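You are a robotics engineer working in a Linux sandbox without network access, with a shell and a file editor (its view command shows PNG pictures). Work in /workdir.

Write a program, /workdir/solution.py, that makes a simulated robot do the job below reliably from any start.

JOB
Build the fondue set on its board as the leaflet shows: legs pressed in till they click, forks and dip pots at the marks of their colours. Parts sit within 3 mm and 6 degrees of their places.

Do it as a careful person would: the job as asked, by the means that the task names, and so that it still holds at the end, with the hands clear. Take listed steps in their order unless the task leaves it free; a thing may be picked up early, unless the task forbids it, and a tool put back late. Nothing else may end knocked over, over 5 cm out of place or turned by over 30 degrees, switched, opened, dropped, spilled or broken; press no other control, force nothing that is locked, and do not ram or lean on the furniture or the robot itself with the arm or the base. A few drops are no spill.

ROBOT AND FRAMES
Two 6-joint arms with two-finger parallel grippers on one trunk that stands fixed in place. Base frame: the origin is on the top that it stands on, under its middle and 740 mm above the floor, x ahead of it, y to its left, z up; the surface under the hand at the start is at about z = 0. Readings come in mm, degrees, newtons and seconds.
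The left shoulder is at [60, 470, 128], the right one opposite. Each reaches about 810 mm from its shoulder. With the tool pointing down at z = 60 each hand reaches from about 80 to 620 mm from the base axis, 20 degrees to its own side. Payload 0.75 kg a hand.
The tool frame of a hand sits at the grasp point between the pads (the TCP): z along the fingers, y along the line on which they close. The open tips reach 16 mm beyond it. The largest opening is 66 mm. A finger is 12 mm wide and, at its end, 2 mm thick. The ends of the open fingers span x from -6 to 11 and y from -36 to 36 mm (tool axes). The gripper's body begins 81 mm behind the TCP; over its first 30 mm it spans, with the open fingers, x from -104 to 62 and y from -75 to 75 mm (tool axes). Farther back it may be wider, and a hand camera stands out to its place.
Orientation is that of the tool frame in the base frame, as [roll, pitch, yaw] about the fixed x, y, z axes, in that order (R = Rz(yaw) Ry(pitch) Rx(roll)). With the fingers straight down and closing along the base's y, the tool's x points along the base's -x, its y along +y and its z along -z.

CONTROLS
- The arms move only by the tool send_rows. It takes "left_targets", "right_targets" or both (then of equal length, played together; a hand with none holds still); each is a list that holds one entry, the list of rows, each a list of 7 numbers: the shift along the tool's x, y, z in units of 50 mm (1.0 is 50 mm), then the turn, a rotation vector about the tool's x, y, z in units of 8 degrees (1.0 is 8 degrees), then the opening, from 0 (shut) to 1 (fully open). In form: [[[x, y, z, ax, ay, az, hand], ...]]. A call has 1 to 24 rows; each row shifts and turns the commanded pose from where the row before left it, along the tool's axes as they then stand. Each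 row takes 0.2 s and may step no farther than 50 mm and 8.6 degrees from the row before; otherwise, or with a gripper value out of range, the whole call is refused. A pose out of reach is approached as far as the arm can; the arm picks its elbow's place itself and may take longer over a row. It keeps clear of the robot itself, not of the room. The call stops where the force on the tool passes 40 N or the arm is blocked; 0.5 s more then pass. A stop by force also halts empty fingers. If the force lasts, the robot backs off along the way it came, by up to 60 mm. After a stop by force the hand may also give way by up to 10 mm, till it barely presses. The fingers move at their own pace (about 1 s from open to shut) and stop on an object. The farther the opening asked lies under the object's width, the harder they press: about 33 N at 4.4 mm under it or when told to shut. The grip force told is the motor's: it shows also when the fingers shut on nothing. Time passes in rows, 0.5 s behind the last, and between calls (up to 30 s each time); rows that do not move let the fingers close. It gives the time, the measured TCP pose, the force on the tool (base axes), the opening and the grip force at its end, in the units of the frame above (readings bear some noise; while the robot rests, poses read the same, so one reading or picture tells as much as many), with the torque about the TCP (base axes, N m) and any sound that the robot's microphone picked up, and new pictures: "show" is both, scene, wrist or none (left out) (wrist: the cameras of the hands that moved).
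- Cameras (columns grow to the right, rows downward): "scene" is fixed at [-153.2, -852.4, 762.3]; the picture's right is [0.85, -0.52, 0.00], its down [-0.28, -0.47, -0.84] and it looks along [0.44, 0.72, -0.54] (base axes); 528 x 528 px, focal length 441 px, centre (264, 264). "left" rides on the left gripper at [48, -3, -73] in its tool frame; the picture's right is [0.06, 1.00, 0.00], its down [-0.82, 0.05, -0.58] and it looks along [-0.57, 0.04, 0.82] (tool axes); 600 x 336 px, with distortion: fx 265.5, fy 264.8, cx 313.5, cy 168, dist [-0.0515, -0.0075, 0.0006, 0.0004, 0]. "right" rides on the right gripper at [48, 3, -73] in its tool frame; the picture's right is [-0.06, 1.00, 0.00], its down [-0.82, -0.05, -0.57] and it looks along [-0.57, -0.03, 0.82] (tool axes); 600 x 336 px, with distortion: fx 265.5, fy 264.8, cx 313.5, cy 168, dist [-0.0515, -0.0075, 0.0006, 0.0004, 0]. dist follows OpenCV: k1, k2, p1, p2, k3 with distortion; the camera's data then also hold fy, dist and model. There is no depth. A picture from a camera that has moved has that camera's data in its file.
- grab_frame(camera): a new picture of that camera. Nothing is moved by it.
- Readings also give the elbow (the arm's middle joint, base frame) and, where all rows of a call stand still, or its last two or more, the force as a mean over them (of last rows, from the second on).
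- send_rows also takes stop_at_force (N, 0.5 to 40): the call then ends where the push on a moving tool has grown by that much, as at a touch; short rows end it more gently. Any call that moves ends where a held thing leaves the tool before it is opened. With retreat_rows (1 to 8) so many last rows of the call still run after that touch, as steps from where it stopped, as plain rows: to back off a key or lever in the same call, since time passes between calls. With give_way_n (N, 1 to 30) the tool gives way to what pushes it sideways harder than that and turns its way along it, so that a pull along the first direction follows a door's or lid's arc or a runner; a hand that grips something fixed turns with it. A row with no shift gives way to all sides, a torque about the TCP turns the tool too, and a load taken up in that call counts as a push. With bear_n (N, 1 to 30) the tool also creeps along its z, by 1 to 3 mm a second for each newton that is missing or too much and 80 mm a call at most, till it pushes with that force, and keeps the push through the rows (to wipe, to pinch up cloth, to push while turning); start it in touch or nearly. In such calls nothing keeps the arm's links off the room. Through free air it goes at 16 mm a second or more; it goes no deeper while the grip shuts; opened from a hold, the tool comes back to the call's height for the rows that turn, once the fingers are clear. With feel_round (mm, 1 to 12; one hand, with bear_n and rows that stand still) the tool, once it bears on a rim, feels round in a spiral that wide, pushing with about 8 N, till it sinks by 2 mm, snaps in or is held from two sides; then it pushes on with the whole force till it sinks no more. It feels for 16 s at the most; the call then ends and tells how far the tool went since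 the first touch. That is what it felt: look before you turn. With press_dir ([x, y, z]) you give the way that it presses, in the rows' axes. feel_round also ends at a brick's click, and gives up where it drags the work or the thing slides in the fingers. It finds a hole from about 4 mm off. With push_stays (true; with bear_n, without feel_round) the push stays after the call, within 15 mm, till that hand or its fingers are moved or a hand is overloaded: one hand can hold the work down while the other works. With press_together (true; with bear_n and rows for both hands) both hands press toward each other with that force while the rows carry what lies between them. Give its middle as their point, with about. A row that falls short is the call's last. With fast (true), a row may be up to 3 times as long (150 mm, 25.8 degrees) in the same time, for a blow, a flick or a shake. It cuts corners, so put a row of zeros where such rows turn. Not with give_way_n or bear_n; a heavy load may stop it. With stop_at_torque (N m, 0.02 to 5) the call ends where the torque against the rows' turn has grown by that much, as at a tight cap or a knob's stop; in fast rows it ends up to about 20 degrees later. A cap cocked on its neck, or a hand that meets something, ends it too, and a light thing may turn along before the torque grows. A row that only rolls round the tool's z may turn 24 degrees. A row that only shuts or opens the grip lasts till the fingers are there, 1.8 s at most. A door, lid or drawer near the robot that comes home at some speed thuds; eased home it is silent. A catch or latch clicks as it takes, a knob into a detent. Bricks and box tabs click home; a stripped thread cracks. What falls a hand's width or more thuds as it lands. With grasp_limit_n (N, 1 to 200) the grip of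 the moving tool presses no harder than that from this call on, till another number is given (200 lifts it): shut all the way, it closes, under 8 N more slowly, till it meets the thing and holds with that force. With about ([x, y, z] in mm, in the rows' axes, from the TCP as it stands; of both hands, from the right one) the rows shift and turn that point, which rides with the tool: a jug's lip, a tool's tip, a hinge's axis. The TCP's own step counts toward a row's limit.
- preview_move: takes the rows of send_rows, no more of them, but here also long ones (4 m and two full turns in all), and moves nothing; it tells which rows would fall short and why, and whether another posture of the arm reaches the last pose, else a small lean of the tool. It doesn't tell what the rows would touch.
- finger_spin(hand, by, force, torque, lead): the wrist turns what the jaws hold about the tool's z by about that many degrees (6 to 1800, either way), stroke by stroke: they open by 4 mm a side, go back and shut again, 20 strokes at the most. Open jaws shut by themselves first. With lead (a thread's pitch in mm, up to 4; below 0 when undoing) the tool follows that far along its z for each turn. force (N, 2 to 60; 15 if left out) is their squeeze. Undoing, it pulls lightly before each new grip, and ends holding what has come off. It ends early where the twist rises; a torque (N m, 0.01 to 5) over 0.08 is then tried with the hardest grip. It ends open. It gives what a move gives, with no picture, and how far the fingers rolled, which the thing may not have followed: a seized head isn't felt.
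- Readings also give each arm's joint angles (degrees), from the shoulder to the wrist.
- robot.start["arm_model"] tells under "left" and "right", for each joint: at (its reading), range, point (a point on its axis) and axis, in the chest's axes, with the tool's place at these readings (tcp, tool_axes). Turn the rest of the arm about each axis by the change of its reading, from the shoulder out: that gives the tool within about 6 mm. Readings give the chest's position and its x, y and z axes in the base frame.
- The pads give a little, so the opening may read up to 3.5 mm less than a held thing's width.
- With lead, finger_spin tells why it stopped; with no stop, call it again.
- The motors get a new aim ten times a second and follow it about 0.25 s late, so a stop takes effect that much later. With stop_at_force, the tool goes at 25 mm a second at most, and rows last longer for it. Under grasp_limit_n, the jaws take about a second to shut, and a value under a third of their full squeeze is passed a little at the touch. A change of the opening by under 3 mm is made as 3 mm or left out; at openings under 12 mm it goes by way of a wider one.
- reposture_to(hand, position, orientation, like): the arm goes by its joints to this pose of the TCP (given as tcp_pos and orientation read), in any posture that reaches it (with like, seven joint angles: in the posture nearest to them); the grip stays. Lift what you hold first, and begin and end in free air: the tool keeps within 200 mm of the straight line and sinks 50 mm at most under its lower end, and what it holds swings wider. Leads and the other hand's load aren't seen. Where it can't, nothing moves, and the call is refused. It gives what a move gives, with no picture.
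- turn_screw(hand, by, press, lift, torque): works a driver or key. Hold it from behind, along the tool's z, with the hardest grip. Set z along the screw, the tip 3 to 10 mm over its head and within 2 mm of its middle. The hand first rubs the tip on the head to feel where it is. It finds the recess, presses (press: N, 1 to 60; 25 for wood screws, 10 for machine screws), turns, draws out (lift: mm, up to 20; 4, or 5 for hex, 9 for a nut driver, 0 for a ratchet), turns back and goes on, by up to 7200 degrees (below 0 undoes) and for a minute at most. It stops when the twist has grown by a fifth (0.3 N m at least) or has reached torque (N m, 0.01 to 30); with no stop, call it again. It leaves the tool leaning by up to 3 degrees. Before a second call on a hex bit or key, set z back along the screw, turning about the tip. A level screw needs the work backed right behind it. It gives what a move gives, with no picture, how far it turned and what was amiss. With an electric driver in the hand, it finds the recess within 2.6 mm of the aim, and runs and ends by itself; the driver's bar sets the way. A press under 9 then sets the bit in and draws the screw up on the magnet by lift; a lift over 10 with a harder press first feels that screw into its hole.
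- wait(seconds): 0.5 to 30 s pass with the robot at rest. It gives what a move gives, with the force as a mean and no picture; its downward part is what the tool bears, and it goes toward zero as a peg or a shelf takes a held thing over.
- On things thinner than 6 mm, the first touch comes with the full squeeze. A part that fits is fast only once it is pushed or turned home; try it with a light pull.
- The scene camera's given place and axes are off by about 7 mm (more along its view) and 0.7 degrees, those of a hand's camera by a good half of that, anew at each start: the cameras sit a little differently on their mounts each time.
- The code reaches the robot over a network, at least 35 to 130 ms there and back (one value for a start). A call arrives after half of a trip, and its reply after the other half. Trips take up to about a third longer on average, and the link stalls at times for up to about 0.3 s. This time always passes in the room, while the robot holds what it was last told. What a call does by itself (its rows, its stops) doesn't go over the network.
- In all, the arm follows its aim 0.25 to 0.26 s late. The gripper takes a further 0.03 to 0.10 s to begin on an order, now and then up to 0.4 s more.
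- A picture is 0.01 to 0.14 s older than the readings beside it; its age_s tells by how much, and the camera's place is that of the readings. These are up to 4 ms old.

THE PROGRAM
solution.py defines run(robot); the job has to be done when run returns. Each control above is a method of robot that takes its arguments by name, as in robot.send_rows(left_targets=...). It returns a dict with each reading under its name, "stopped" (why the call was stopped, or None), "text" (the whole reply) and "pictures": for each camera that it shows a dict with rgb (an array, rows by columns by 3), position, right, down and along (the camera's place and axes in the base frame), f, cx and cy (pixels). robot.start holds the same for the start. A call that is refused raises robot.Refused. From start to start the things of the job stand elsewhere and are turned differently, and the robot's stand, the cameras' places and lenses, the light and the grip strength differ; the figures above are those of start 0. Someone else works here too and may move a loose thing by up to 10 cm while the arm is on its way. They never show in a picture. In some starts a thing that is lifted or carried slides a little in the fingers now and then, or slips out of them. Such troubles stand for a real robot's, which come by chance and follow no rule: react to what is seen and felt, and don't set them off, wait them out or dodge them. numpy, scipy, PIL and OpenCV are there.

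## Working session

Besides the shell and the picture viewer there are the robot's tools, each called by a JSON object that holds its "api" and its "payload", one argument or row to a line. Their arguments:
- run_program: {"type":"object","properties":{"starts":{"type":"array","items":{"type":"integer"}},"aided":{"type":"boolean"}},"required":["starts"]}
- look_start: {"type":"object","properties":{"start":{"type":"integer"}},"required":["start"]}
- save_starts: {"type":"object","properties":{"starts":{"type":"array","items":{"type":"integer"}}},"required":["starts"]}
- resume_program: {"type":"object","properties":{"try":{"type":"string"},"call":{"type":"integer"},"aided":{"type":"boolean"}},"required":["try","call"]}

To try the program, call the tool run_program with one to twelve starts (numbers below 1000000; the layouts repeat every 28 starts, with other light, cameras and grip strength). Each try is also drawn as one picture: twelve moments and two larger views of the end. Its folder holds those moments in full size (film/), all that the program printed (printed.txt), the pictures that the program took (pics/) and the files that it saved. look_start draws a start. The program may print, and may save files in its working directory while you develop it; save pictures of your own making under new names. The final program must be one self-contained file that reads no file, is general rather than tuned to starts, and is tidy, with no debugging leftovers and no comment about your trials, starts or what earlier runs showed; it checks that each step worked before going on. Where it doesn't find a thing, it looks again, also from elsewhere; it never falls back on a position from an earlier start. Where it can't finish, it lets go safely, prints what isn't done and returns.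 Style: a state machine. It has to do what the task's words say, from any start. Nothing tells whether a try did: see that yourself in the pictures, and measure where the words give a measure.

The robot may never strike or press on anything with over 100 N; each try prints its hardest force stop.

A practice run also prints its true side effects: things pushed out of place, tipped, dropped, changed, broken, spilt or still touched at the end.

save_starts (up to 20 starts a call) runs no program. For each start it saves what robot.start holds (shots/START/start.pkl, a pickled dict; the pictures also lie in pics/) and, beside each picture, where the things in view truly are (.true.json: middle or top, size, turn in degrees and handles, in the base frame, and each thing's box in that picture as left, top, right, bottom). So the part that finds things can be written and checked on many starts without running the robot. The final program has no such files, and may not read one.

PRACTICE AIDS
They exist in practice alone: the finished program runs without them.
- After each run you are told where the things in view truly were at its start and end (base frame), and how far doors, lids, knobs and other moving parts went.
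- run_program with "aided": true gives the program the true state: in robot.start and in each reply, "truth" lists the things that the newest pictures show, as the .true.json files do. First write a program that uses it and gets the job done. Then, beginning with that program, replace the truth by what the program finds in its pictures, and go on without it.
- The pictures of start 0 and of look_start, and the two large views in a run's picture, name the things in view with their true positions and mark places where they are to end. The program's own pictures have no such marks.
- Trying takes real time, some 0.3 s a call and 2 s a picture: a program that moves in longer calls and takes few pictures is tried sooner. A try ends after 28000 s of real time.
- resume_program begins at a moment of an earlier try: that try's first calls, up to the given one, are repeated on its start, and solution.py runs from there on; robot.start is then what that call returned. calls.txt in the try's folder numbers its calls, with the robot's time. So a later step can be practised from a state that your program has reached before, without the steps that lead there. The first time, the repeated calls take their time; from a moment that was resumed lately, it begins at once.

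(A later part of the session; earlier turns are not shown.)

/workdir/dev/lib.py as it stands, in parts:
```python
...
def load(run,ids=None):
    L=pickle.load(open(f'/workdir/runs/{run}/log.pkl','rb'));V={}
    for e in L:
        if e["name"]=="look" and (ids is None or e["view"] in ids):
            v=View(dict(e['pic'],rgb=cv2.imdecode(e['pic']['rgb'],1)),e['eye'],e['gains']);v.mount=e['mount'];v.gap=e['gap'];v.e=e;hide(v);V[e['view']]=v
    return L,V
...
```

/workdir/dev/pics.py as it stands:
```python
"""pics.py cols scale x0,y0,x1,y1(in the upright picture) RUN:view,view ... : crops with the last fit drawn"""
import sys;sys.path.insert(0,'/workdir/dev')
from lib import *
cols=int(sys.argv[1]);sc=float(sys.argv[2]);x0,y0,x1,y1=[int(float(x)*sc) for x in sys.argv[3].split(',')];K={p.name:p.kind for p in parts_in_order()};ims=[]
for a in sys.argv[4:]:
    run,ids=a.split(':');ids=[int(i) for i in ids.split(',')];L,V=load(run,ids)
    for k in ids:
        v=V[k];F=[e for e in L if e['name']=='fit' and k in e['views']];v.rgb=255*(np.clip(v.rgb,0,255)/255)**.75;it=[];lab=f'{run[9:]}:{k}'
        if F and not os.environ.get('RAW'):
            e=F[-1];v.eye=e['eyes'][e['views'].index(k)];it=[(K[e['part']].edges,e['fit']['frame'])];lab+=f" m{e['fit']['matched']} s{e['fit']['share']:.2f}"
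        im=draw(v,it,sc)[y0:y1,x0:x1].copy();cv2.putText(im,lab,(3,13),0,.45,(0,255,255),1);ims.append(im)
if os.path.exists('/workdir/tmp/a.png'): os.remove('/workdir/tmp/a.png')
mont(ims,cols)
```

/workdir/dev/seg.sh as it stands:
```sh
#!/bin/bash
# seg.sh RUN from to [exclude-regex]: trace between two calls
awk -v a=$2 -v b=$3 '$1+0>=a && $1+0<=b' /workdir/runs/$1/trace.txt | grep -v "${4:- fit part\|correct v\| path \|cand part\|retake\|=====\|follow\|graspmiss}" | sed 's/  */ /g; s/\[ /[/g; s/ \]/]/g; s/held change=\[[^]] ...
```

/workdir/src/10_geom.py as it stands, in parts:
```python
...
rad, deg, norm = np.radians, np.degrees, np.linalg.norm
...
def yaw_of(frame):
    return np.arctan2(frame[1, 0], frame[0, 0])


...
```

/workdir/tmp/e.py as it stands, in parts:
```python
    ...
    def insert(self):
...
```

{"api": "run_program", "payload": {
  "starts": [56,57,59,61,62,63,64,65,67,68,69,70],
  "aided": true
}}

```text
start 56: the program ran to its end; ended at 1177 s after 623 calls; force stops 0; side effects: none; picture: runs/021_start56/film.png
truly, at the start (base frame, mm): red fondue fork middle [304.0, 581.0, 106.0], turned -70.0 degrees; yellow fondue fork middle [338.0, 636.0, 106.0], turned -70.0 degrees; green fondue fork middle [351.0, 598.0, 106.0], turned -70.0 degrees; blue fondue fork middle [244.0, 602.0, 106.0], turned -70.0 degrees; white fondue fork middle [257.0, 564.0, 106.0], turned -70.0 degrees; purple fondue fork middle [291.0, 619.0, 106.0], turned -70.0 degrees; trivet ring middle [233.0, 382.0, 21.0], turned -90.0 degrees; spirit burner middle [73.0, 134.0, 18.0], turned 108.0 degrees; brass snuffer middle [454.0, 390.0, 12.0], turned -90.0 degrees; fondue pot middle [259.0, -430.0, 32.0], turned 173.0 degrees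; fondue pot lid middle [588.0, -366.0, 20.0], turned 120.0 degrees; green dip pot middle [457.0, -236.0, 19.0], turned -179.0 degrees; yellow dip pot middle [67.0, -268.0, 19.0], turned 101.0 degrees; blue dip pot middle [340.0, -208.0, 19.0], turned -62.0 degrees; burner stand leg middle [263.0, 519.0, 53.0], turned -70.0 degrees; burner stand leg middle [319.0, 540.0, 53.0], turned -70.0 degrees
truly, at the end (base frame, mm): red fondue fork middle [270.0, 224.0, 109.0], turned -165.0 degrees; yellow fondue fork middle [320.0, 225.0, 109.0], turned -179.0 degrees; green fondue fork middle [370.0, 225.0, 109.0], turned 120.0 degrees; blue fondue fork middle [271.0, 186.0, 109.0], turned -135.0 degrees; white fondue fork middle [321.0, 184.0, 109.0], turned 136.0 degrees; purple fondue fork middle [370.0, 185.0, 109.0], turned -59.0 degrees; trivet ring middle [320.0, 50.0, 96.0], turned 30.0 degrees; spirit burner middle [320.0, 50.0, 29.0], turned 122.0 degrees; brass snuffer middle [320.0, 49.0, 52.0], turned -120.0 degrees; fondue pot middle [349.0, 50.0, 124.0], turned -90.0 degrees; fondue pot lid middle [320.0, 51.0, 168.0], turned 165.0 degrees; green dip pot middle [253.0, -105.0, 30.0], turned 152.0 degrees; yellow dip pot middle [320.0, -105.0, 30.0], turned 49.0 degrees; blue dip pot middle [388.0, -105.0, 30.0], turned -67.0 degrees; burner stand leg middle [287.0, 107.0, 56.0], turned -136.0 degrees; burner stand leg middle [287.0, -7.0, 56.0], turned 123.0 degrees

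start 57: the simulator could not run this start; take another

start 59: the program ran to its end; ended at 1384 s after 703 calls; force stops 0; side effects: none; picture: runs/021_start59/film.png
truly, at the start (base frame, mm): red fondue fork middle [352.0, 565.0, 106.0], turned -77.0 degrees; yellow fondue fork middle [392.0, 615.0, 106.0], turned -77.0 degrees; green fondue fork middle [401.0, 576.0, 106.0], turned -77.0 degrees; blue fondue fork middle [295.0, 593.0, 106.0], turned -77.0 degrees; white fondue fork middle [303.0, 554.0, 106.0], turned -77.0 degrees; purple fondue fork middle [343.0, 604.0, 106.0], turned -77.0 degrees; trivet ring middle [301.0, 354.0, 21.0], turned -99.0 degrees; spirit burner middle [518.0, 425.0, 18.0], turned -83.0 degrees; brass snuffer middle [518.0, 192.0, 12.0], turned 18.0 degrees; fondue pot middle [254.0, -467.0, 32.0], turned -4.0 degrees; fondue pot lid middle [432.0, -352.0, 20.0], turned -2.0 degrees; green dip pot middle [474.0, -223.0, 19.0], turned -112.0 degrees; yellow dip pot middle [100.0, -270.0, 19.0], turned 40.0 degrees; blue dip pot middle [380.0, -214.0, 19.0], turned 165.0 degrees; burner stand leg middle [303.0, 509.0, 53.0], turned -77.0 degrees; burner stand leg middle [362.0, 522.0, 53.0], turned -77.0 degrees
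truly, at the end (base frame, mm): red fondue fork middle [269.0, 224.0, 109.0], turned 166.0 degrees; yellow fondue fork middle [321.0, 226.0, 109.0], turned 152.0 degrees; green fondue fork middle [370.0, 224.0, 109.0], turned 119.0 degrees; blue fondue fork middle [271.0, 185.0, 109.0], turned -150.0 degrees; white fondue fork middle [320.0, 184.0, 109.0], turned 179.0 degrees; purple fondue fork middle [371.0, 185.0, 109.0], turned -28.0 degrees; trivet ring middle [320.0, 49.0, 96.0], turned 150.0 degrees; spirit burner middle [321.0, 49.0, 29.0], turned -143.0 degrees; brass snuffer middle [320.0, 49.0, 52.0], turned 33.0 degrees; fondue pot middle [349.0, 49.0, 124.0], turned -90.0 degrees; fondue pot lid middle [320.0, 49.0, 168.0], turned 60.0 degrees; green dip pot middle [252.0, -105.0, 30.0], turned -140.0 degrees; yellow dip pot middle [320.0, -104.0, 30.0], turned -10.0 degrees; blue dip pot middle [389.0, -104.0, 30.0], turned 170.0 degrees; burner stand leg middle [287.0, 107.0, 56.0], turned -136.0 degrees; burner stand leg middle [287.0, -7.0, 56.0], turned 119.0 degrees
Stopped in LIFT: stopped in row 7 (left hand): the held thing left the tool; the commanded pose is now the measured one

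start 61: the simulator could not run this start; take another

start 62: the program ran to its end; ended at 1940 s after 1078 calls; force stops 0; side effects: none; picture: runs/021_start62/film.png
truly, at the start (base frame, mm): red fondue fork middle [272.0, 365.0, 106.0], turned -59.0 degrees; yellow fondue fork middle [294.0, 425.0, 106.0], turned -59.0 degrees; green fondue fork middle [315.0, 390.0, 106.0], turned -59.0 degrees; blue fondue fork middle [208.0, 374.0, 106.0], turned -59.0 degrees; white fondue fork middle [229.0, 339.0, 106.0], turned -59.0 degrees; purple fondue fork middle [251.0, 399.0, 106.0], turned -59.0 degrees; trivet ring middle [264.0, 157.0, 21.0], turned -85.0 degrees; spirit burner middle [471.0, 393.0, 18.0], turned -40.0 degrees; brass snuffer middle [425.0, 197.0, 12.0], turned 130.0 degrees; fondue pot middle [201.0, -599.0, 32.0], turned 80.0 degrees; fondue pot lid middle [580.0, -528.0, 20.0], turned -122.0 degrees; green dip pot middle [419.0, -461.0, 19.0], turned -115.0 degrees; yellow dip pot middle [42.0, -280.0, 19.0], turned -97.0 degrees; blue dip pot middle [261.0, -463.0, 19.0], turned 179.0 degrees; burner stand leg middle [242.0, 296.0, 53.0], turned -59.0 degrees; burner stand leg middle [294.0, 327.0, 53.0], turned -59.0 degrees
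truly, at the end (base frame, mm): red fondue fork middle [272.0, 365.0, 106.0], turned -59.0 degrees; yellow fondue fork middle [294.0, 425.0, 106.0], turned -59.0 degrees; green fondue fork middle [315.0, 390.0, 106.0], turned -59.0 degrees; blue fondue fork middle [208.0, 373.0, 106.0], turned -59.0 degrees; white fondue fork middle [298.0, -35.0, 139.0], turned 137.0 degrees; purple fondue fork middle [371.0, -15.0, 109.0], turned -60.0 degrees; trivet ring middle [320.0, -150.0, 96.0], turned -90.0 degrees; spirit burner middle [320.0, -150.0, 29.0], turned 147.0 degrees; fondue pot middle [349.0, -151.0, 124.0], turned -91.0 degrees; fondue pot lid middle [320.0, -149.0, 168.0], turned -60.0 degrees; green dip pot middle [253.0, -305.0, 30.0], turned -131.0 degrees; yellow dip pot middle [321.0, -304.0, 30.0], turned -176.0 degrees; blue dip pot middle [389.0, -305.0, 30.0], turned -70.0 degrees; burner stand leg middle [287.0, -93.0, 56.0], turned -166.0 degrees; burner stand leg middle [287.0, -207.0, 56.0], turned 121.0 degrees; burner stand leg middle [386.0, -150.0, 56.0], turned 130.0 degrees
Stopped in LIFT: stopped in row 8 (left hand): the held thing left the tool; the commanded pose is now the measured one
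Stopped in CARRY: stopped in row 7 (right hand): the held thing left the tool; the commanded pose is now the measured one
Not done: the white fork isn't in its place.

start 63: the simulator could not run this start; take another

start 64: the simulator could not run this start; take another

start 65: the simulator could not run this start; take another

start 67: the program did not end by itself; ended at 409 s after 236 calls; force stops 0; side effects: fondue leg0 is still touched; picture: runs/021_start67/film.png
truly, at the start (base frame, mm): red fondue fork middle [349.0, 629.0, 106.0], turned -92.0 degrees; yellow fondue fork middle [400.0, 667.0, 106.0], turned -92.0 degrees; green fondue fork middle [399.0, 628.0, 106.0], turned -92.0 degrees; blue fondue fork middle [300.0, 670.0, 106.0], turned -92.0 degrees; white fondue fork middle [299.0, 630.0, 106.0], turned -92.0 degrees; purple fondue fork middle [350.0, 669.0, 106.0], turned -92.0 degrees; trivet ring middle [324.0, 456.0, 21.0], turned -92.0 degrees; spirit burner middle [459.0, 406.0, 18.0], turned -168.0 degrees; brass snuffer middle [157.0, 684.0, 12.0], turned -70.0 degrees; fondue pot middle [227.0, -273.0, 32.0], turned -124.0 degrees; fondue pot lid middle [564.0, -283.0, 20.0], turned -115.0 degrees; green dip pot middle [501.0, -87.0, 19.0], turned -160.0 degrees; yellow dip pot middle [89.0, -63.0, 19.0], turned 18.0 degrees; blue dip pot middle [254.0, -118.0, 19.0], turned -84.0 degrees; burner stand leg middle [287.0, 587.0, 53.0], turned -92.0 degrees; burner stand leg middle [347.0, 585.0, 53.0], turned -92.0 degrees
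truly, at the end (base frame, mm): red fondue fork middle [348.0, 629.0, 106.0], turned -92.0 degrees; yellow fondue fork middle [400.0, 667.0, 106.0], turned -92.0 degrees; green fondue fork middle [398.0, 628.0, 106.0], turned -92.0 degrees; blue fondue fork middle [300.0, 670.0, 106.0], turned -92.0 degrees; white fondue fork middle [298.0, 630.0, 106.0], turned -92.0 degrees; purple fondue fork middle [350.0, 669.0, 106.0], turned -92.0 degrees; trivet ring middle [324.0, 456.0, 21.0], turned -92.0 degrees; fondue pot middle [227.0, -273.0, 32.0], turned -124.0 degrees; fondue pot lid middle [564.0, -283.0, 20.0], turned -115.0 degrees; green dip pot middle [501.0, -87.0, 19.0], turned -160.0 degrees; yellow dip pot middle [89.0, -63.0, 19.0], turned 18.0 degrees; blue dip pot middle [254.0, -118.0, 19.0], turned -84.0 degrees; burner stand leg middle [286.0, 585.0, 85.0], turned -92.0 degrees; burner stand leg middle [386.0, 150.0, 56.0], turned 159.0 degrees; fork drying rack middle [349.0, 631.0, 64.0], turned -92.0 degrees; ring rest middle [324.0, 456.0, 9.0], turned -92.0 degrees

start 68: the program ran to its end; ended at 1215 s after 608 calls; force stops 0; side effects: none; picture: runs/021_start68/film.png
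truly, at the start (base frame, mm): red fondue fork middle [414.0, 464.0, 106.0], turned -73.0 degrees; yellow fondue fork middle [450.0, 517.0, 106.0], turned -73.0 degrees; green fondue fork middle [462.0, 478.0, 106.0], turned -73.0 degrees; blue fondue fork middle [355.0, 488.0, 106.0], turned -73.0 degrees; white fondue fork middle [366.0, 450.0, 106.0], turned -73.0 degrees; purple fondue fork middle [403.0, 502.0, 106.0], turned -73.0 degrees; trivet ring middle [263.0, 261.0, 21.0], turned -99.0 degrees; spirit burner middle [553.0, 238.0, 18.0], turned 6.0 degrees; brass snuffer middle [420.0, 217.0, 12.0], turned -8.0 degrees; fondue pot middle [347.0, -522.0, 32.0], turned -164.0 degrees; fondue pot lid middle [542.0, -407.0, 20.0], turned -62.0 degrees; green dip pot middle [521.0, -236.0, 19.0], turned -73.0 degrees; yellow dip pot middle [168.0, -311.0, 19.0], turned 88.0 degrees; blue dip pot middle [347.0, -311.0, 19.0], turned 178.0 degrees; burner stand leg middle [369.0, 405.0, 53.0], turned -73.0 degrees; burner stand leg middle [427.0, 422.0, 53.0], turned -73.0 degrees
truly, at the end (base frame, mm): red fondue fork middle [270.0, 125.0, 109.0], turned -166.0 degrees; yellow fondue fork middle [320.0, 125.0, 109.0], turned -180.0 degrees; green fondue fork middle [370.0, 125.0, 109.0], turned 120.0 degrees; blue fondue fork middle [270.0, 84.0, 109.0], turned -135.0 degrees; white fondue fork middle [321.0, 85.0, 109.0], turned 165.0 degrees; purple fondue fork middle [371.0, 84.0, 109.0], turned -44.0 degrees; trivet ring middle [320.0, -51.0, 96.0], turned -90.0 degrees; spirit burner middle [319.0, -51.0, 29.0], turned -52.0 degrees; brass snuffer middle [318.0, -52.0, 52.0], turned -10.0 degrees; fondue pot middle [349.0, -50.0, 124.0], turned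 -90.0 degrees; fondue pot lid middle [320.0, -49.0, 168.0], turned -16.0 degrees; green dip pot middle [253.0, -205.0, 30.0], turned -123.0 degrees; yellow dip pot middle [320.0, -205.0, 30.0], turned 58.0 degrees; blue dip pot middle [388.0, -204.0, 30.0], turned -175.0 degrees; burner stand leg middle [287.0, 7.0, 56.0], turned -136.0 degrees; burner stand leg middle [287.0, -107.0, 56.0], turned 115.0 degrees

start 69: the simulator could not run this start; take another

start 70: the simulator could not run this start; take another
```

```bash
cd /workdir; free -m; cat /sys/fs/cgroup/memory.max /sys/fs/cgroup/memory.peak /sys/fs/cgroup/memory.events 2>/dev/null; df -h /workdir /tmp | cat; du -sh runs; for r in runs/021_*; do echo "$r $(ls $r | tr '\n' ' ') | $(tail -1 $r/trace.txt 2>/dev/null | cut -c1-70) | $(stat -c %y $r/trace.txt 2>/dev/null| cut -c12-19)"; done; tail -5 runs/021_start67/printed.txt | cut -c1-300
```

```text
               total        used        free      shared  buff/cache   available
Mem:            3984         307        3745          13         111        3677
Swap:              0           0           0
Filesystem      Size  Used Avail Use% Mounted on
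/dev/vda        252G  4.5G   77G   6% /
/dev/vda        252G  4.5G   77G   6% /
2.7G	runs
runs/021_start56 calls.txt film film.png log.pkl pics printed.txt solution.py trace.txt  | 623 1177 l   follow [-43.77 466.23 299.41] dq [-0.1  -0.11  0.02 -0.08 | 06:09:36
runs/021_start57 pics printed.txt solution.py trace.txt  | 349 667   ===== LIFT pot cpu 165 | 05:57:20
runs/021_start59 calls.txt film film.png log.pkl pics printed.txt solution.py trace.txt  | 703 1384 l   follow [-31.49 454.77 299.55] dq [ 0.01  0.16 -0.45  0.09 | 06:13:14
runs/021_start61 pics printed.txt solution.py trace.txt  | 220 404 l correct v79 m0 s0.00 [0. 0. 0. 0. 0. 0.] drift [ 0.  0.  0.  | 05:38:22
runs/021_start62 calls.txt film film.png log.pkl pics printed.txt solution.py trace.txt  | 1078 1940 r   follow [ -29.23 -369.47  299.32] dq [ 0.29  0.06  0.05 - | 06:29:44
runs/021_start63 pics printed.txt solution.py trace.txt  | 223 421   ===== PLAN leg 1 cpu 84 | 05:38:22
runs/021_start64 pics printed.txt solution.py trace.txt  | 354 712 r path short=-4.87 effort=7 rise=250.72 | 05:57:20
runs/021_start65 pics printed.txt solution.py trace.txt  | 378 744 r handle score=1.00 turned=[[-0.34 -0.24 93.46] r[0. 0. 1.]] v | 05:50:40
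runs/021_start67 calls.txt film film.png pics printed.txt solution.py trace.txt  | 235 409 l   follow [-34.72 434.42 109.86] dq [ 0.15 -0.07 -0.06  0.45  | 05:27:51
runs/021_start68 calls.txt film film.png log.pkl pics printed.txt solution.py trace.txt  | 608 1215 l   follow [-30.39 560.1  300.7 ] dq [-0.44  0.22 -0.21  0.   | 06:08:52
runs/021_start69 pics printed.txt solution.py trace.txt  | 355 706 r gripping miss=[-0.65 -0.36 -0.74] close=[ 0.18  0.23 -0.01]  | 05:57:20
runs/021_start70 pics printed.txt solution.py trace.txt  | 218 401   ===== PLAN leg 3 cpu 80 | 05:38:22
```

```bash
cd /workdir && cat runs/021_start57/printed.txt runs/021_start65/printed.txt | cut -c1-130; for r in runs/021_*; do echo "== $r"; grep "failed\|halt\|Traceback\|jam " $r/trace.txt | grep -v "reason=stopped$" | sed 's/  */ /g' | cut -c1-100; done
```

```text
Stopped in CARRY: stopped in row 6 (left hand): the held thing left the tool; the commanded pose is now the measured one
Stopped in CARRY: stopped in row 7 (left hand): the held thing left the tool; the commanded pose is now the measured one
Stopped in CARRY: stopped in row 7 (right hand): the held thing left the tool; the commanded pose is now the measured one
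== runs/021_start56
320 620 failed part=lid reason=not where it was
== runs/021_start57
111 215 halt reason=stopped in row 6 (left hand): the held thing left the tool; the commanded pose i
== runs/021_start59
264 531 halt reason=stopped in row 7 (left hand): the held thing left the tool; the commanded pose i
520 1053 failed part=white fork reason=not seated
== runs/021_start61
== runs/021_start62
75 162 halt reason=stopped in row 8 (left hand): the held thing left the tool; the commanded pose is
224 443 jam part=leg 1 jams=1
394 789 halt reason=stopped in row 7 (right hand): the held thing left the tool; the commanded pose 
425 854 jam part=trivet ring jams=1
431 864 jam part=trivet ring jams=2
437 873 jam part=trivet ring jams=3
443 883 jam part=trivet ring jams=4
443 883 failed part=trivet ring reason=it doesn't go down
486 954 jam part=trivet ring jams=1
592 1132 failed part=blue dip pot reason=not seated
664 1248 jam part=green dip pot jams=1
727 1360 failed part=white fork reason=not seated
747 1397 jam part=white fork jams=1
753 1407 jam part=white fork jams=2
772 1437 failed part=white fork reason=not seated
797 1477 jam part=white fork jams=1
801 1483 jam part=white fork jams=2
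805 1490 jam part=white fork jams=3
809 1496 jam part=white fork jams=4
813 1502 jam part=white fork jams=5
821 1515 jam part=white fork jams=6
825 1521 jam part=white fork jams=7
837 1539 jam part=white fork jams=8
841 1546 jam part=white fork jams=9
847 1555 jam part=white fork jams=10
859 1574 jam part=white fork jams=11
865 1583 jam part=white fork jams=12
865 1583 failed part=white fork reason=it doesn't go down
875 1598 jam part=white fork jams=1
889 1620 jam part=white fork jams=2
897 1633 jam part=white fork jams=3
907 1649 jam part=white fork jams=4
913 1658 jam part=white fork jams=5
921 1671 jam part=white fork jams=6
927 1680 jam part=white fork jams=7
941 1701 jam part=white fork jams=8
945 1708 jam part=white fork jams=9
955 1724 jam part=white fork jams=10
961 1733 jam part=white fork jams=11
967 1742 jam part=white fork jams=12
967 1742 failed part=white fork reason=it doesn't go down
981 1762 jam part=white fork jams=1
991 1777 jam part=white fork jams=2
997 1787 jam part=white fork jams=3
1009 1806 jam part=white fork jams=4
1017 1819 jam part=white fork jams=5
1023 1828 jam part=white fork jams=6
1043 1863 failed part=white fork reason=not where it was
1052 1882 failed part=white fork reason=not where it was
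1061 1896 failed part=white fork reason=not where it was
1068 1909 failed part=white fork reason=not where it was
== runs/021_start63
== runs/021_start64
== runs/021_start65
80 182 halt reason=stopped in row 7 (left hand): the held thing left the tool; the commanded pose is
335 667 halt reason=stopped in row 7 (right hand): the held thing left the tool; the commanded pose 
== runs/021_start67
68 150 failed part=burner reason=not where it was
== runs/021_start68
== runs/021_start69
104 220 failed part=snuffer reason=not where it was
== runs/021_start70
```

```bash
cd /workdir && for a in "57 111" "59 264" "62 75" "62 394" "65 80" "65 335"; do set -- $a; echo "== $a"; awk -v c=$2 '$1+0>=c-8 && $1+0<=c+14' runs/021_start$1/trace.txt | grep "left the tool.*tcp\|===== [LCS][IAE]\|cand \|plan \|heard:" | sed 's/  */ /g; s/send.*tcp/SLIP tcp/; s/ cpu.*//' | cut -c1-150; done
```

```text
== 57 111
107 209 ===== LIFT snuffer
109 212 ===== CARRY snuffer
110 215 l SLIP tcp [175.36 466.76 184.52] F [-2.2 0.2 -1.1] gap 0.0
113 220 ===== SEARCH snuffer
116 223 cand part=snuffer score=1.00 fit=[[138.02 464.53 -0.64] r[-0.06 0.09 -0.92] m67 s1.00]
116 223 cand part=snuffer score=0.72 fit=[[112.76 447.09 -0.02] r[-0.01 -0. -0. ] m7 s0.11]
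116 223 cand part=snuffer score=0.57 fit=[[109.62 479.22 0.03] r[-0.03 -0.07 -0. ] m6 s0.09]
116 223 l plan part=snuffer cost=2.37 style=(1, 5) angle=225 steps=23 goal=[ 0. 0. 38.5] final=True
== 59 264
262 526 ===== LIFT trivet ring
263 530 l SLIP tcp [ 42.37 296.25 59.64] F [ 4.5 -1.6 2. ] gap 0.0
266 536 ===== SEARCH trivet ring
269 543 cand part=trivet ring score=0.80 fit=[[-75.97 395.32 -0.04] r[ 0. -0. -52.] m4 s0.04]
269 543 cand part=trivet ring score=0.76 fit=[[ -9.77 301.67 0.32] r[ 0.14 -0.4 -9.72] m65 s0.30]
269 543 cand part=trivet ring score=0.97 fit=[[-19.74 303.99 19.54] r[ 0.25 0.68 -8.02] m228 s0.80]
269 543 cand part=trivet ring score=0.82 fit=[[ 53.02 159.35 22.04] r[ 0.1 -0.01 50.57] m34 s0.25]
269 543 cand part=trivet ring score=0.82 fit=[[-81.1 393.28 22.13] r[ 0.02 -0.11 57.99] m27 s0.16]
269 543 l plan part=trivet ring cost=0.55 style=(1, 0) angle=0 steps=16 goal=[ 0. 0. 93.5] final=True
== 62 75
73 159 ===== LIFT burner
74 162 l SLIP tcp [151.31 542.35 61.34] F [-3.8 0.1 -1.5] gap 0.0
77 167 ===== SEARCH burner
79 170 cand part=burner score=1.00 fit=[[150.33 547.93 -0.16] r[-0.41 0.03 -2. ] m126 s0.98]
79 170 cand part=burner score=0.60 fit=[[158.47 566.83 -0.03] r[-0.03 -0.14 -0. ] m28 s0.22]
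79 170 l plan part=burner cost=8.28 style=(1, 5) angle=345 steps=15 goal=[-200. 80. 0.] final=False
== 62 394
390 780 ===== LIFT trivet ring
392 783 ===== CARRY trivet ring
393 788 r SLIP tcp [-114.25 312.57 192.52] F [-1.3 -0.2 0.2] gap 0.0
396 794 ===== SEARCH trivet ring
401 807 cand part=trivet ring score=0.75 fit=[[-67.54 404.61 0.02] r[-0.01 -0.01 45.94] m7 s0.06]
401 807 cand part=trivet ring score=0.95 fit=[[-67.09 314.65 19.32] r[ 0.17 0.12 -1.54] m213 s0.75]
401 807 cand part=trivet ring score=0.79 fit=[[-75.54 199.28 22.01] r[-0.04 -0.07 1.17] m35 s0.18]
401 807 cand part=trivet ring score=0.77 fit=[[-90.05 418.82 22.07] r[-0.06 -0.01 33.08] m27 s0.16]
401 807 r plan part=trivet ring cost=3.61 style=(-1, 20) angle=195 steps=0 goal=[ 0. 0. 93.5] final=True
== 65 80
76 176 ===== LIFT burner
78 178 ===== CARRY burner
79 182 l SLIP tcp [ 98.12 325.82 171.14] F [-2.9 1.1 -3. ] gap 0.0
82 187 ===== SEARCH burner
84 189 cand part=burner score=1.00 fit=[[158.34 327.93 -0.25] r[-0.01 -0.12 -0.03] m129 s0.97]
84 189 cand part=burner score=0.62 fit=[[164.7 343.33 -0.04] r[ 0.02 -0.02 -0. ] m39 s0.29]
84 189 l plan part=burner cost=2.57 style=(1, 5) angle=180 steps=2 goal=[ 0. 0. 11.] final=True
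== 65 335
331 660 ===== LIFT pot
333 663 ===== CARRY pot
334 666 r SLIP tcp [ 9.35 -284.64 140.67] F [2. 0. 1.4] gap 0.0
337 672 ===== SEARCH pot
340 676 cand part=pot score=0.98 fit=[[ -18.61 -354.54 1.28] r[ -0.5 0.1 -80.81] m241 s0.88]
340 676 cand part=pot score=0.65 fit=[[ 12.54 -381.51 -0.14] r[ 0.05 -0.02 -60.77] m41 s0.14]
340 676 cand part=pot score=0.62 fit=[[ -46.33 -369.94 0.22] r[ -0.04 0. -61.29] m48 s0.21]
340 676 r plan part=pot cost=0.08 style=(-1, 0) angle=210 steps=0 goal=[ 0. 0. 92.3] final=True
343 681 r plan part=pot cost=0.08 style=(1, 0) angle=300 steps=0 goal=[ 0. 0. 92.3] final=True
```

```bash
cd /workdir && W=175 dev/seg.sh 021_start62 690 800 ' fit part\|correct v\| path \|cand part\|retake\|=====\|follow\|graspmiss\|aligned'
```

```text
690 l held slid=[1.23 0.34 -0.96 -0.14 0.68 0.15] scores=[25.86 27.47 0.88 0.85] took=False v=269
690 l lowered miss=[-0.93 -0.19 88.43]
692 l held slid=[0.52 0.56 -0.49 -0.21 0.27 0.15] scores=[27.45 28.02 0.94 0.91] took=False v=270
694 l held slid=[0.29 0.52 -0.36 -0.19 0.15 0.16] scores=[27.28 27.95 0.94 0.94] took=False v=271
696 l held slid=[0.27 0.39 -0.38 -0.15 0.15 0.15] scores=[27.13 27.65 0.94 0.91] took=False v=272
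698 l held slid=[1.34 1.05 -0.98 -0.38 0.8 0.3] scores=[26.51 27.55 0.94 0.91] took=False v=273
698 l lowered miss=[0.39 -0.2 -0.82]
701 verify part=purple fork miss=[0.42 -0.22 -0.55 0.19 -0.44 0.] heard=[]
701 l plan part=white fork cost=2.17 style=(1, 21) angle=315 steps=17 goal=[0. 135. 29.] final=True
709 l gripping miss=[0.41 0.31 -0.31] close=[-0.14 0.12 0.86] good=True
711 l held slid=[0.06 0.38 0.06 -0.18 -0. 0.08] scores=[25.73 25.73 1. 1.] took=False v=278
713 l held slid=[-0.02 -0.5 0.01 0.22 -0.04 0.03] scores=[25.17 25.81 0.97 0.97] took=False v=279
716 l held slid=[1.82 -1.26 -0.92 0.54 0.93 0.06] scores=[21.24 24.53 0.83 0.9] took=False v=280
717 l send {'rows': 8, 'options': {}} None [] tcp [-0.35 135.87 271.33] F [11.8 -21. 10.6] gap 13.3
718 l held slid=[-0.69 -1.3 0.79 0.54 -0.39 -0.04] scores=[20.56 23.84 0.76 0.86] took=False v=281
720 l held slid=[2.23 -0.31 -1.11 0.17 1.13 0.38] scores=[20.95 23.76 0.83 0.83] took=False v=282
720 l lowered miss=[0.25 -0.56 89.02]
722 l held slid=[-1.04 0.52 1.02 -0.21 -0.57 0.16] scores=[18.24 20.15 0.66 0.72] took=False v=283
724 l held slid=[0.38 0.25 -0.32 -0.11 0.18 0.12] scores=[23.79 24. 0.93 0.93] took=False v=284
724 l lowered miss=[-0.1 0.01 0.7]
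727 verify part=white fork miss=[-1.93 3.32 3.85 -2.24 -1.6 -0.] heard=[]
727 failed part=white fork reason=not seated
727 r plan part=white fork cost=1.39 style=(1, 21) angle=75 steps=18 goal=[0. 135. 29.] final=True
737 r gripping miss=[0.23 0.69 0.] close=[-0.18 0.15 0.11] good=False
739 r held slid=[0.09 -0.72 -0. 0.19 0.01 -0.03] scores=[10.2 10.2 0.34 0.34] took=False v=289
741 r held slid=[7.83 0.6 3.16 -0.25 2.62 0.12] scores=[1.55 23.24 0.03 0.76] took=True v=290
743 r held slid=[0.24 -0.44 0.01 0.21 0.11 -0.15] scores=[24.1 25.26 0.79 0.73] took=False v=291
745 r held slid=[0.34 0.46 -0.07 -0.16 0.17 0.08] scores=[24.05 24.85 0.79 0.79] took=False v=292
747 r held slid=[0.33 -0.07 -0.06 0.05 0.16 -0.05] scores=[23.55 24.43 0.79 0.73] took=False v=293
747 r lowered miss=[1.31 0.64 100.29]
747 jam part=white fork jams=1
749 r held slid=[0.1 -0.57 -0.06 0.24 0.05 -0.13] scores=[24.27 24.62 0.79 0.79] took=False v=294
751 r held slid=[0.49 -0. -0.14 0.03 0.24 -0.04] scores=[24.64 25.19 0.79 0.73] took=False v=295
753 r held slid=[1.69 0.52 -0.87 -0.19 0.81 0.06] scores=[22.56 25.59 0.79 0.82] took=False v=296
753 r lowered miss=[0.31 1.53 100.3]
753 jam part=white fork jams=2
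755 r held slid=[1.85 0.63 -0.94 -0.21 0.88 0.06] scores=[22.07 25.73 0.76 0.76] took=False v=297
757 r held slid=[1.68 0.74 -0.92 -0.28 0.78 0.08] scores=[22.36 25.06 0.76 0.76] took=False v=298
759 r held slid=[1.75 0.64 -0.85 -0.23 0.83 0.08] scores=[22.72 25.89 0.76 0.76] took=False v=299
761 r held slid=[2.13 0.19 -1.06 -0.03 1.03 -0.01] scores=[22.24 26.12 0.76 0.79] took=False v=300
763 r held slid=[1.91 0.35 -0.88 -0.1 0.92 0.02] scores=[22.91 25.64 0.76 0.79] took=False v=301
763 r lowered miss=[-0.38 -2.6 89.15]
765 r held slid=[0.43 0.64 0.18 -0.3 0.12 0.16] scores=[19.03 23.21 0.64 0.76] took=False v=302
767 r held slid=[-0.15 0.81 0.33 -0.37 -0.15 0.17] scores=[21.39 23.85 0.76 0.82] took=False v=303
769 r held slid=[-1.4 0.52 0.8 -0.23 -0.71 0.11] scores=[23.43 24.35 0.82 0.76] took=False v=304
769 r lowered miss=[0.94 0.36 0.41]
772 verify part=white fork miss=[-0.72 -3.17 2.25 1.78 -1.01 0.] heard=[]
772 failed part=white fork reason=not seated
772 r plan part=white fork cost=1.31 style=(1, 21) angle=45 steps=20 goal=[0. 135. 29.] final=True
781 r gripping miss=[-0.14 0.23 0.16] close=[0.03 0.11 2.22] good=True
783 r held slid=[-0.27 0.43 -0.22 -0.03 -0. -0.04] scores=[19.63 19.63 0.7 0.7] took=False v=309
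785 r held slid=[-0.26 -0.7 -0.43 0.3 -0. -0.21] scores=[18.59 25.69 0.66 0.9] took=True v=310
787 r held slid=[-0.58 0.27 0.43 -0.1 -0.29 0.03] scores=[22.86 24.15 0.81 0.87] took=False v=311
789 r held slid=[-0.42 0.68 0.44 -0.26 -0.22 0.14] scores=[23.23 25.69 0.84 0.97] took=False v=312
791 r held slid=[-0.49 0.61 0.41 -0.23 -0.25 0.19] scores=[24.54 25.27 0.87 0.93] took=False v=313
793 r held slid=[-1.21 0.22 0.72 -0.09 -0.62 0.1] scores=[23.7 25.91 0.87 1.] took=False v=314
795 r held slid=[-0.49 0.11 0.37 -0.03 -0.24 0.07] scores=[25.34 26.34 0.87 0.94] took=False v=315
797 r held slid=[-0.81 0.73 0.49 -0.3 -0.42 0.13] scores=[23.44 24.75 0.87 0.93] took=False v=316
797 r lowered miss=[1.25 1. 102.79]
797 jam part=white fork jams=1
799 r held slid=[-0.57 0.33 0.32 -0.14 -0.29 0.06] scores=[24.53 25.27 0.87 0.93] took=False v=317
```

```bash
cd /workdir && export OMP_NUM_THREADS=1 OPENBLAS_NUM_THREADS=1; for a in "62 727" "62 772" "59 520" "62 592"; do set -- $a; grep "^$2 .*\(fit part\|verify\|correct\)" runs/021_start$1/trace.txt | sed 's/  */ /g; s/guess=.*fit=//; s/drift.*//' | cut -c1-130; done
```

```text
727 1360 l correct v285 m229 s0.97 [-0.13 0.24 0.09 0.05 0.02 0. ] 
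727 1360 fit part=white fork views=[285] [[ 1.64 133.32 32.99] r[ -0.11 -3.17 -104.98] m58 s0.98]
727 1360 verify part=white fork miss=[-1.93 3.32 3.85 -2.24 -1.6 -0. ] heard=[]
772 1437 r correct v305 m259 s0.98 [ 0.35 -0.12 0.03 0.03 -0. -0.02] 
772 1437 fit part=white fork views=[305] [[ 1.53 135.8 31.33] r[ 2.19 0.61 -89.99] m54 s0.92]
772 1437 verify part=white fork miss=[-0.72 -3.17 2.25 1.78 -1.01 0. ] heard=[]
520 1053 l correct v203 m184 s0.99 [ 0.08 -0.18 -0.46 0.01 0.03 -0.03] 
520 1053 fit part=white fork views=[203] [[ 1.06 134.5 34.29] r[ 0.8 -1.72 -89.99] m49 s0.84]
520 1053 verify part=white fork miss=[-2.53 0.8 5.23 -0.58 -1.61 -0. ] heard=[]
592 1132 r correct v226 m127 s0.98 [-0.06 -0.04 -0.25 -0.02 0.03 -0.04] 
592 1132 fit part=blue dip pot views=[226] [[ 68.15 -157.62 14.37] r[-8.16 2.58 44.91] m99 s0.97]
592 1132 verify part=blue dip pot miss=[-0.21 1.43 3.07 -8.31 -0.72 -0. ] heard=[]
```

```bash
cd /workdir && export OMP_NUM_THREADS=1 OPENBLAS_NUM_THREADS=1; python3 dev/pics.py 4 2 190,70,390,260 021_start62:285,305,226,289 021_start59:203 021_start62:290,309,320 && python3 - <<'E'
import pickle
for r,ids in ((62,(285,305,226,288,290)),(59,(203,))):
    L=pickle.load(open(f'runs/021_start{r}/log.pkl','rb'))
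    for e in L:
        if e['name']=='look' and e['view'] in ids and e['truth']:
            T=e['truth'];T=T['things'] if isinstance(T,dict) else T
            print(r,e['view'],[(t['name'][:10],t['centre'],{k:v for k,v in t.items() if k in('tilt','foot_top_z')}) for t in T if t['name'].startswith('white' if e['view']!=226 else 'blue dip')])
E
```

```text
62 226 [('blue dip p', [388.0, -305.0, 33.0], {'tilt': 9, 'foot_top_z': [9.0, 58.0]})]
62 285 [('white fond', [320.0, -15.0, 109.0], {'tilt': 0, 'foot_top_z': [29.0, 189.0]})]
62 288 [('white fond', [320.0, -15.0, 109.0], {'tilt': 0, 'foot_top_z': [29.0, 189.0]})]
62 290 [('white fond', [321.0, -16.0, 233.0], {'tilt': 1, 'foot_top_z': [153.0, 314.0]})]
62 305 [('white fond', [320.0, -15.0, 109.0], {'tilt': 0, 'foot_top_z': [29.0, 189.0]})]
59 203 [('white fond', [320.0, 184.0, 109.0], {'tilt': 0, 'foot_top_z': [29.0, 189.0]})]
```

View /workdir/tmp/a.png

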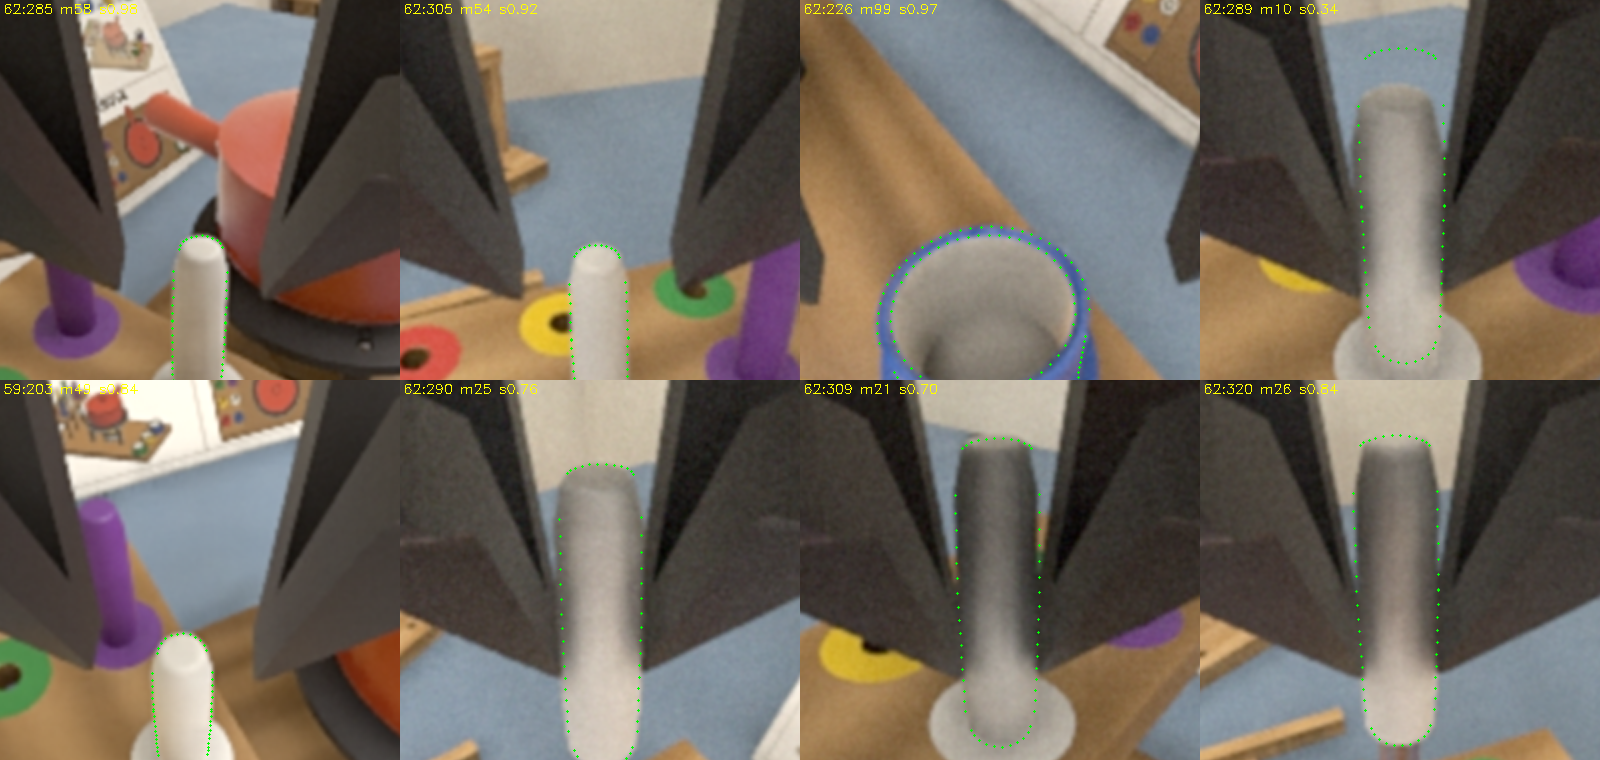

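```bash
cd /workdir && W=150 dev/seg.sh 021_start62 1017 1037 ' fit part\|correct v\| path \|cand part\|retake\|=====\|follow\|graspmiss\|aligned'; echo; W=170 dev/seg.sh 021_start62 404 500 'correct v\| path \|cand part\|retake\|=====\|follow\|graspmiss\|held\|aligned\| fit part'; python3 - <<'E'
import pickle
L=pickle.load(open(f'runs/021_start62/log.pkl','rb'));last=None
for e in L:
    if e['name']=='look' and e['truth'] and 380<e['call']<500:
        T=e['truth'];T=T['things'] if isinstance(T,dict) else T
        v=[(t['centre'],t['yaw'],t['tilt']) for t in T if t['name'].startswith('trivet')]
        if v!=last and e['call'] in (388,391,401,406,408,411,413,415,418,425,431,437,443,455,458,470,486,492,495): print(e['call'],v)
        last=v
E
```

```text
1017 r held slid=[0.07 -0.54 0.07 0.26 0.05 -0.04] scores=[24.06 24.19 0.64 0.69] took=False v=426
1017 r lowered miss=[-1.87 -0.88 99.99]
1017 jam part=white fork jams=5
1019 r held slid=[0.36 -0.08 -0.19 0.08 0.23 0.05] scores=[24.7 23.99 0.72 0.67] took=False v=427
1021 r held slid=[-0.88 -0.58 0.68 0.2 -0.5 -0.17] scores=[22.2 23.34 0.61 0.63] took=False v=428
1023 r held slid=[0.54 -0.68 -0.29 0.33 0.31 -0.03] scores=[21.91 22.25 0.61 0.61] took=False v=429
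1023 r lowered miss=[6.25 6.07 99.32]
1023 jam part=white fork jams=6
1025 r held slid=[0.88 -0.21 -0.48 0.12 0.48 -0.03] scores=[21.42 22.42 0.61 0.64] took=False v=430
1027 r held slid=[-0.26 -0.5 0.29 0.2 -0.17 -0.09] scores=[21.45 22.05 0.61 0.61] took=False v=431
1029 r held slid=[0.31 -0.18 -0.16 0.13 0.2 0.05] scores=[21.44 22.01 0.64 0.64] took=False v=432
1031 r held slid=[0.25 -0.37 -0.05 0.22 0.14 0.05] scores=[21.42 22.31 0.61 0.61] took=False v=433
1031 r lowered miss=[2.11 -1.9 91.2]
1033 r held slid=[1.9 -5.32 -1.01 1.91 0.97 -1.48] scores=[9.78 14.88 0.31 0.42] took=True v=434
1035 r held slid=[-6.6 0.03 3.67 -0.14 -3.3 -0.41] scores=[13.69 16.56 0.42 0.49] took=False v=435
1037 r held slid=[1.97 -4.14 2.19 1.36 0.1 -1.17] scores=[7.7 14.57 0.22 0.41] took=True v=436
1037 r lowered miss=[2.58 -1.98 -1.91]

412 r gripping miss=[0.26 -0.5 0.65] close=[0.2 0.59 1.95] good=True
425 r lowered miss=[0.15 1.03 4.24]
425 jam part=trivet ring jams=1
431 r lowered miss=[0.24 1.07 4.02]
431 jam part=trivet ring jams=2
437 r lowered miss=[1.41 -0.42 3.91]
437 jam part=trivet ring jams=3
443 r lowered miss=[1.14 1.53 3.53]
443 jam part=trivet ring jams=4
443 failed part=trivet ring reason=it doesn't go down
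460 r lowered miss=[0.78 -0.52 0.29]
463 verify part=trivet ring miss=[0.58 -0.36 -0.18 -0.12 -0.23 1.29] heard=[]
463 r plan part=trivet ring cost=4.81 style=(-1, 20) angle=195 steps=0 goal=[0. 0. 93.5] final=True
471 r gripping miss=[-0.99 -0.3 -0.41] close=[-0.23 0.12 -0.13] good=True
486 r lowered miss=[1.07 0.68 3.35]
486 jam part=trivet ring jams=1
500 r lowered miss=[0.59 0.76 2.71]
401 [([253.0, 164.0, 21.0], -91.0, 0)]
425 [([320.0, -148.0, 101.0], -88.0, 1)]
431 [([320.0, -149.0, 101.0], -88.0, 1)]
437 [([321.0, -150.0, 101.0], -88.0, 2)]
443 [([321.0, -148.0, 100.0], -89.0, 2)]
458 [([254.0, 164.0, 35.0], -90.0, 0)]
486 [([321.0, -148.0, 100.0], -89.0, 3)]
```

```bash
cd /workdir && export OMP_NUM_THREADS=1 OPENBLAS_NUM_THREADS=1; cat > /tmp/r.py <<'E'
import sys;sys.path.insert(0,'/workdir/dev')
from lib import *
for r in sorted(glob.glob('runs/018*/log.pkl')+glob.glob('runs/021*/log.pkl')):
    L=pickle.load(open(r,'rb'));tr={};o=''
    for e in L:
        if e['name']=='state': st=e['state']
        if e['name']=='look' and e['truth']:
            T=e['truth'];T=T['things'] if isinstance(T,dict) else T
            tr[e['view']]=[t for t in T if t['name'].startswith('trivet')]
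        if e['name']=='fit' and e['part']=='trivet ring' and st in('GRASP','LIFT','CARRY','LOWER','VERIFY') and tr.get(e['views'][-1]):
            t=tr[e['views'][-1]][0];d=(deg(yaw_of(e['fit']['frame']))-t['yaw']-90+60)%120-60
            o+=f" {st[0]}{e['views'][-1]}:{d:.1f}"
    print(r[14:16],o[:330])
E
python3 /tmp/r.py
```

```text
30  G124:0.1 G124:0.1 G125:0.1 G125:0.1 G127:0.4 L128:0.5 C129:0.7 V134:1.9
32  G141:0.4 G141:0.5 G142:0.4 G142:0.3 G144:-0.4 L145:-0.6 C146:-0.3 V150:-0.4
38  G102:-0.3 G102:-0.3 G103:-0.3 G103:-0.2 G105:-1.0 L106:0.5 C107:0.0 V111:-0.6
49  G161:-0.6 G161:-0.6 G162:-0.5 G162:-0.6 G164:0.4 L165:0.1 C166:0.1 V175:0.6
54  G100:0.1 G100:0.1 G101:-0.0 G101:0.1 G103:0.2 L104:0.4 C105:0.7 V112:0.2
56  G91:-0.3 G91:-0.3 G92:-0.3 G92:-0.4 G93:-0.4 G94:-0.5 L95:-0.2 C96:-0.0 L102:-0.2 V103:-1.7
59  G90:0.6 G90:0.6 G91:0.7 G91:0.7 G92:0.6 G93:0.5 G95:-0.3 G95:-0.3 G96:-0.1 G96:-0.2 G97:-0.2 G98:-0.2 L99:-0.2 C100:0.8 L105:0.3 V106:0.3
62  G140:-0.4 G140:-0.4 G141:-0.4 G141:-0.4 G142:-0.5 G143:0.1 L144:-0.8 G146:-0.5 G146:-0.7 G147:-0.5 G147:-1.6 G148:-1.1 G149:-0.4 L150:-2.1 C151:-2.2 L154:-2.0 L157:-2.0 L160:-2.3 L163:-1.2 L164:-1.9 C165:-1.4 L171:-2.1 V172:-0.8 G173:-0.3 G173:-0.3 G174:-0.5 G174:-0.5 G175:-0.6 G176:-0.8 L177:-1.5 C178:-1.3 L182:-0.8 L189:-0.6 
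68  G93:-0.1 G93:-0.1 G94:-0.1 G94:-0.1 G95:-0.0 G96:0.2 L97:0.4 C98:-0.1 L104:0.1 V105:-0.7
```

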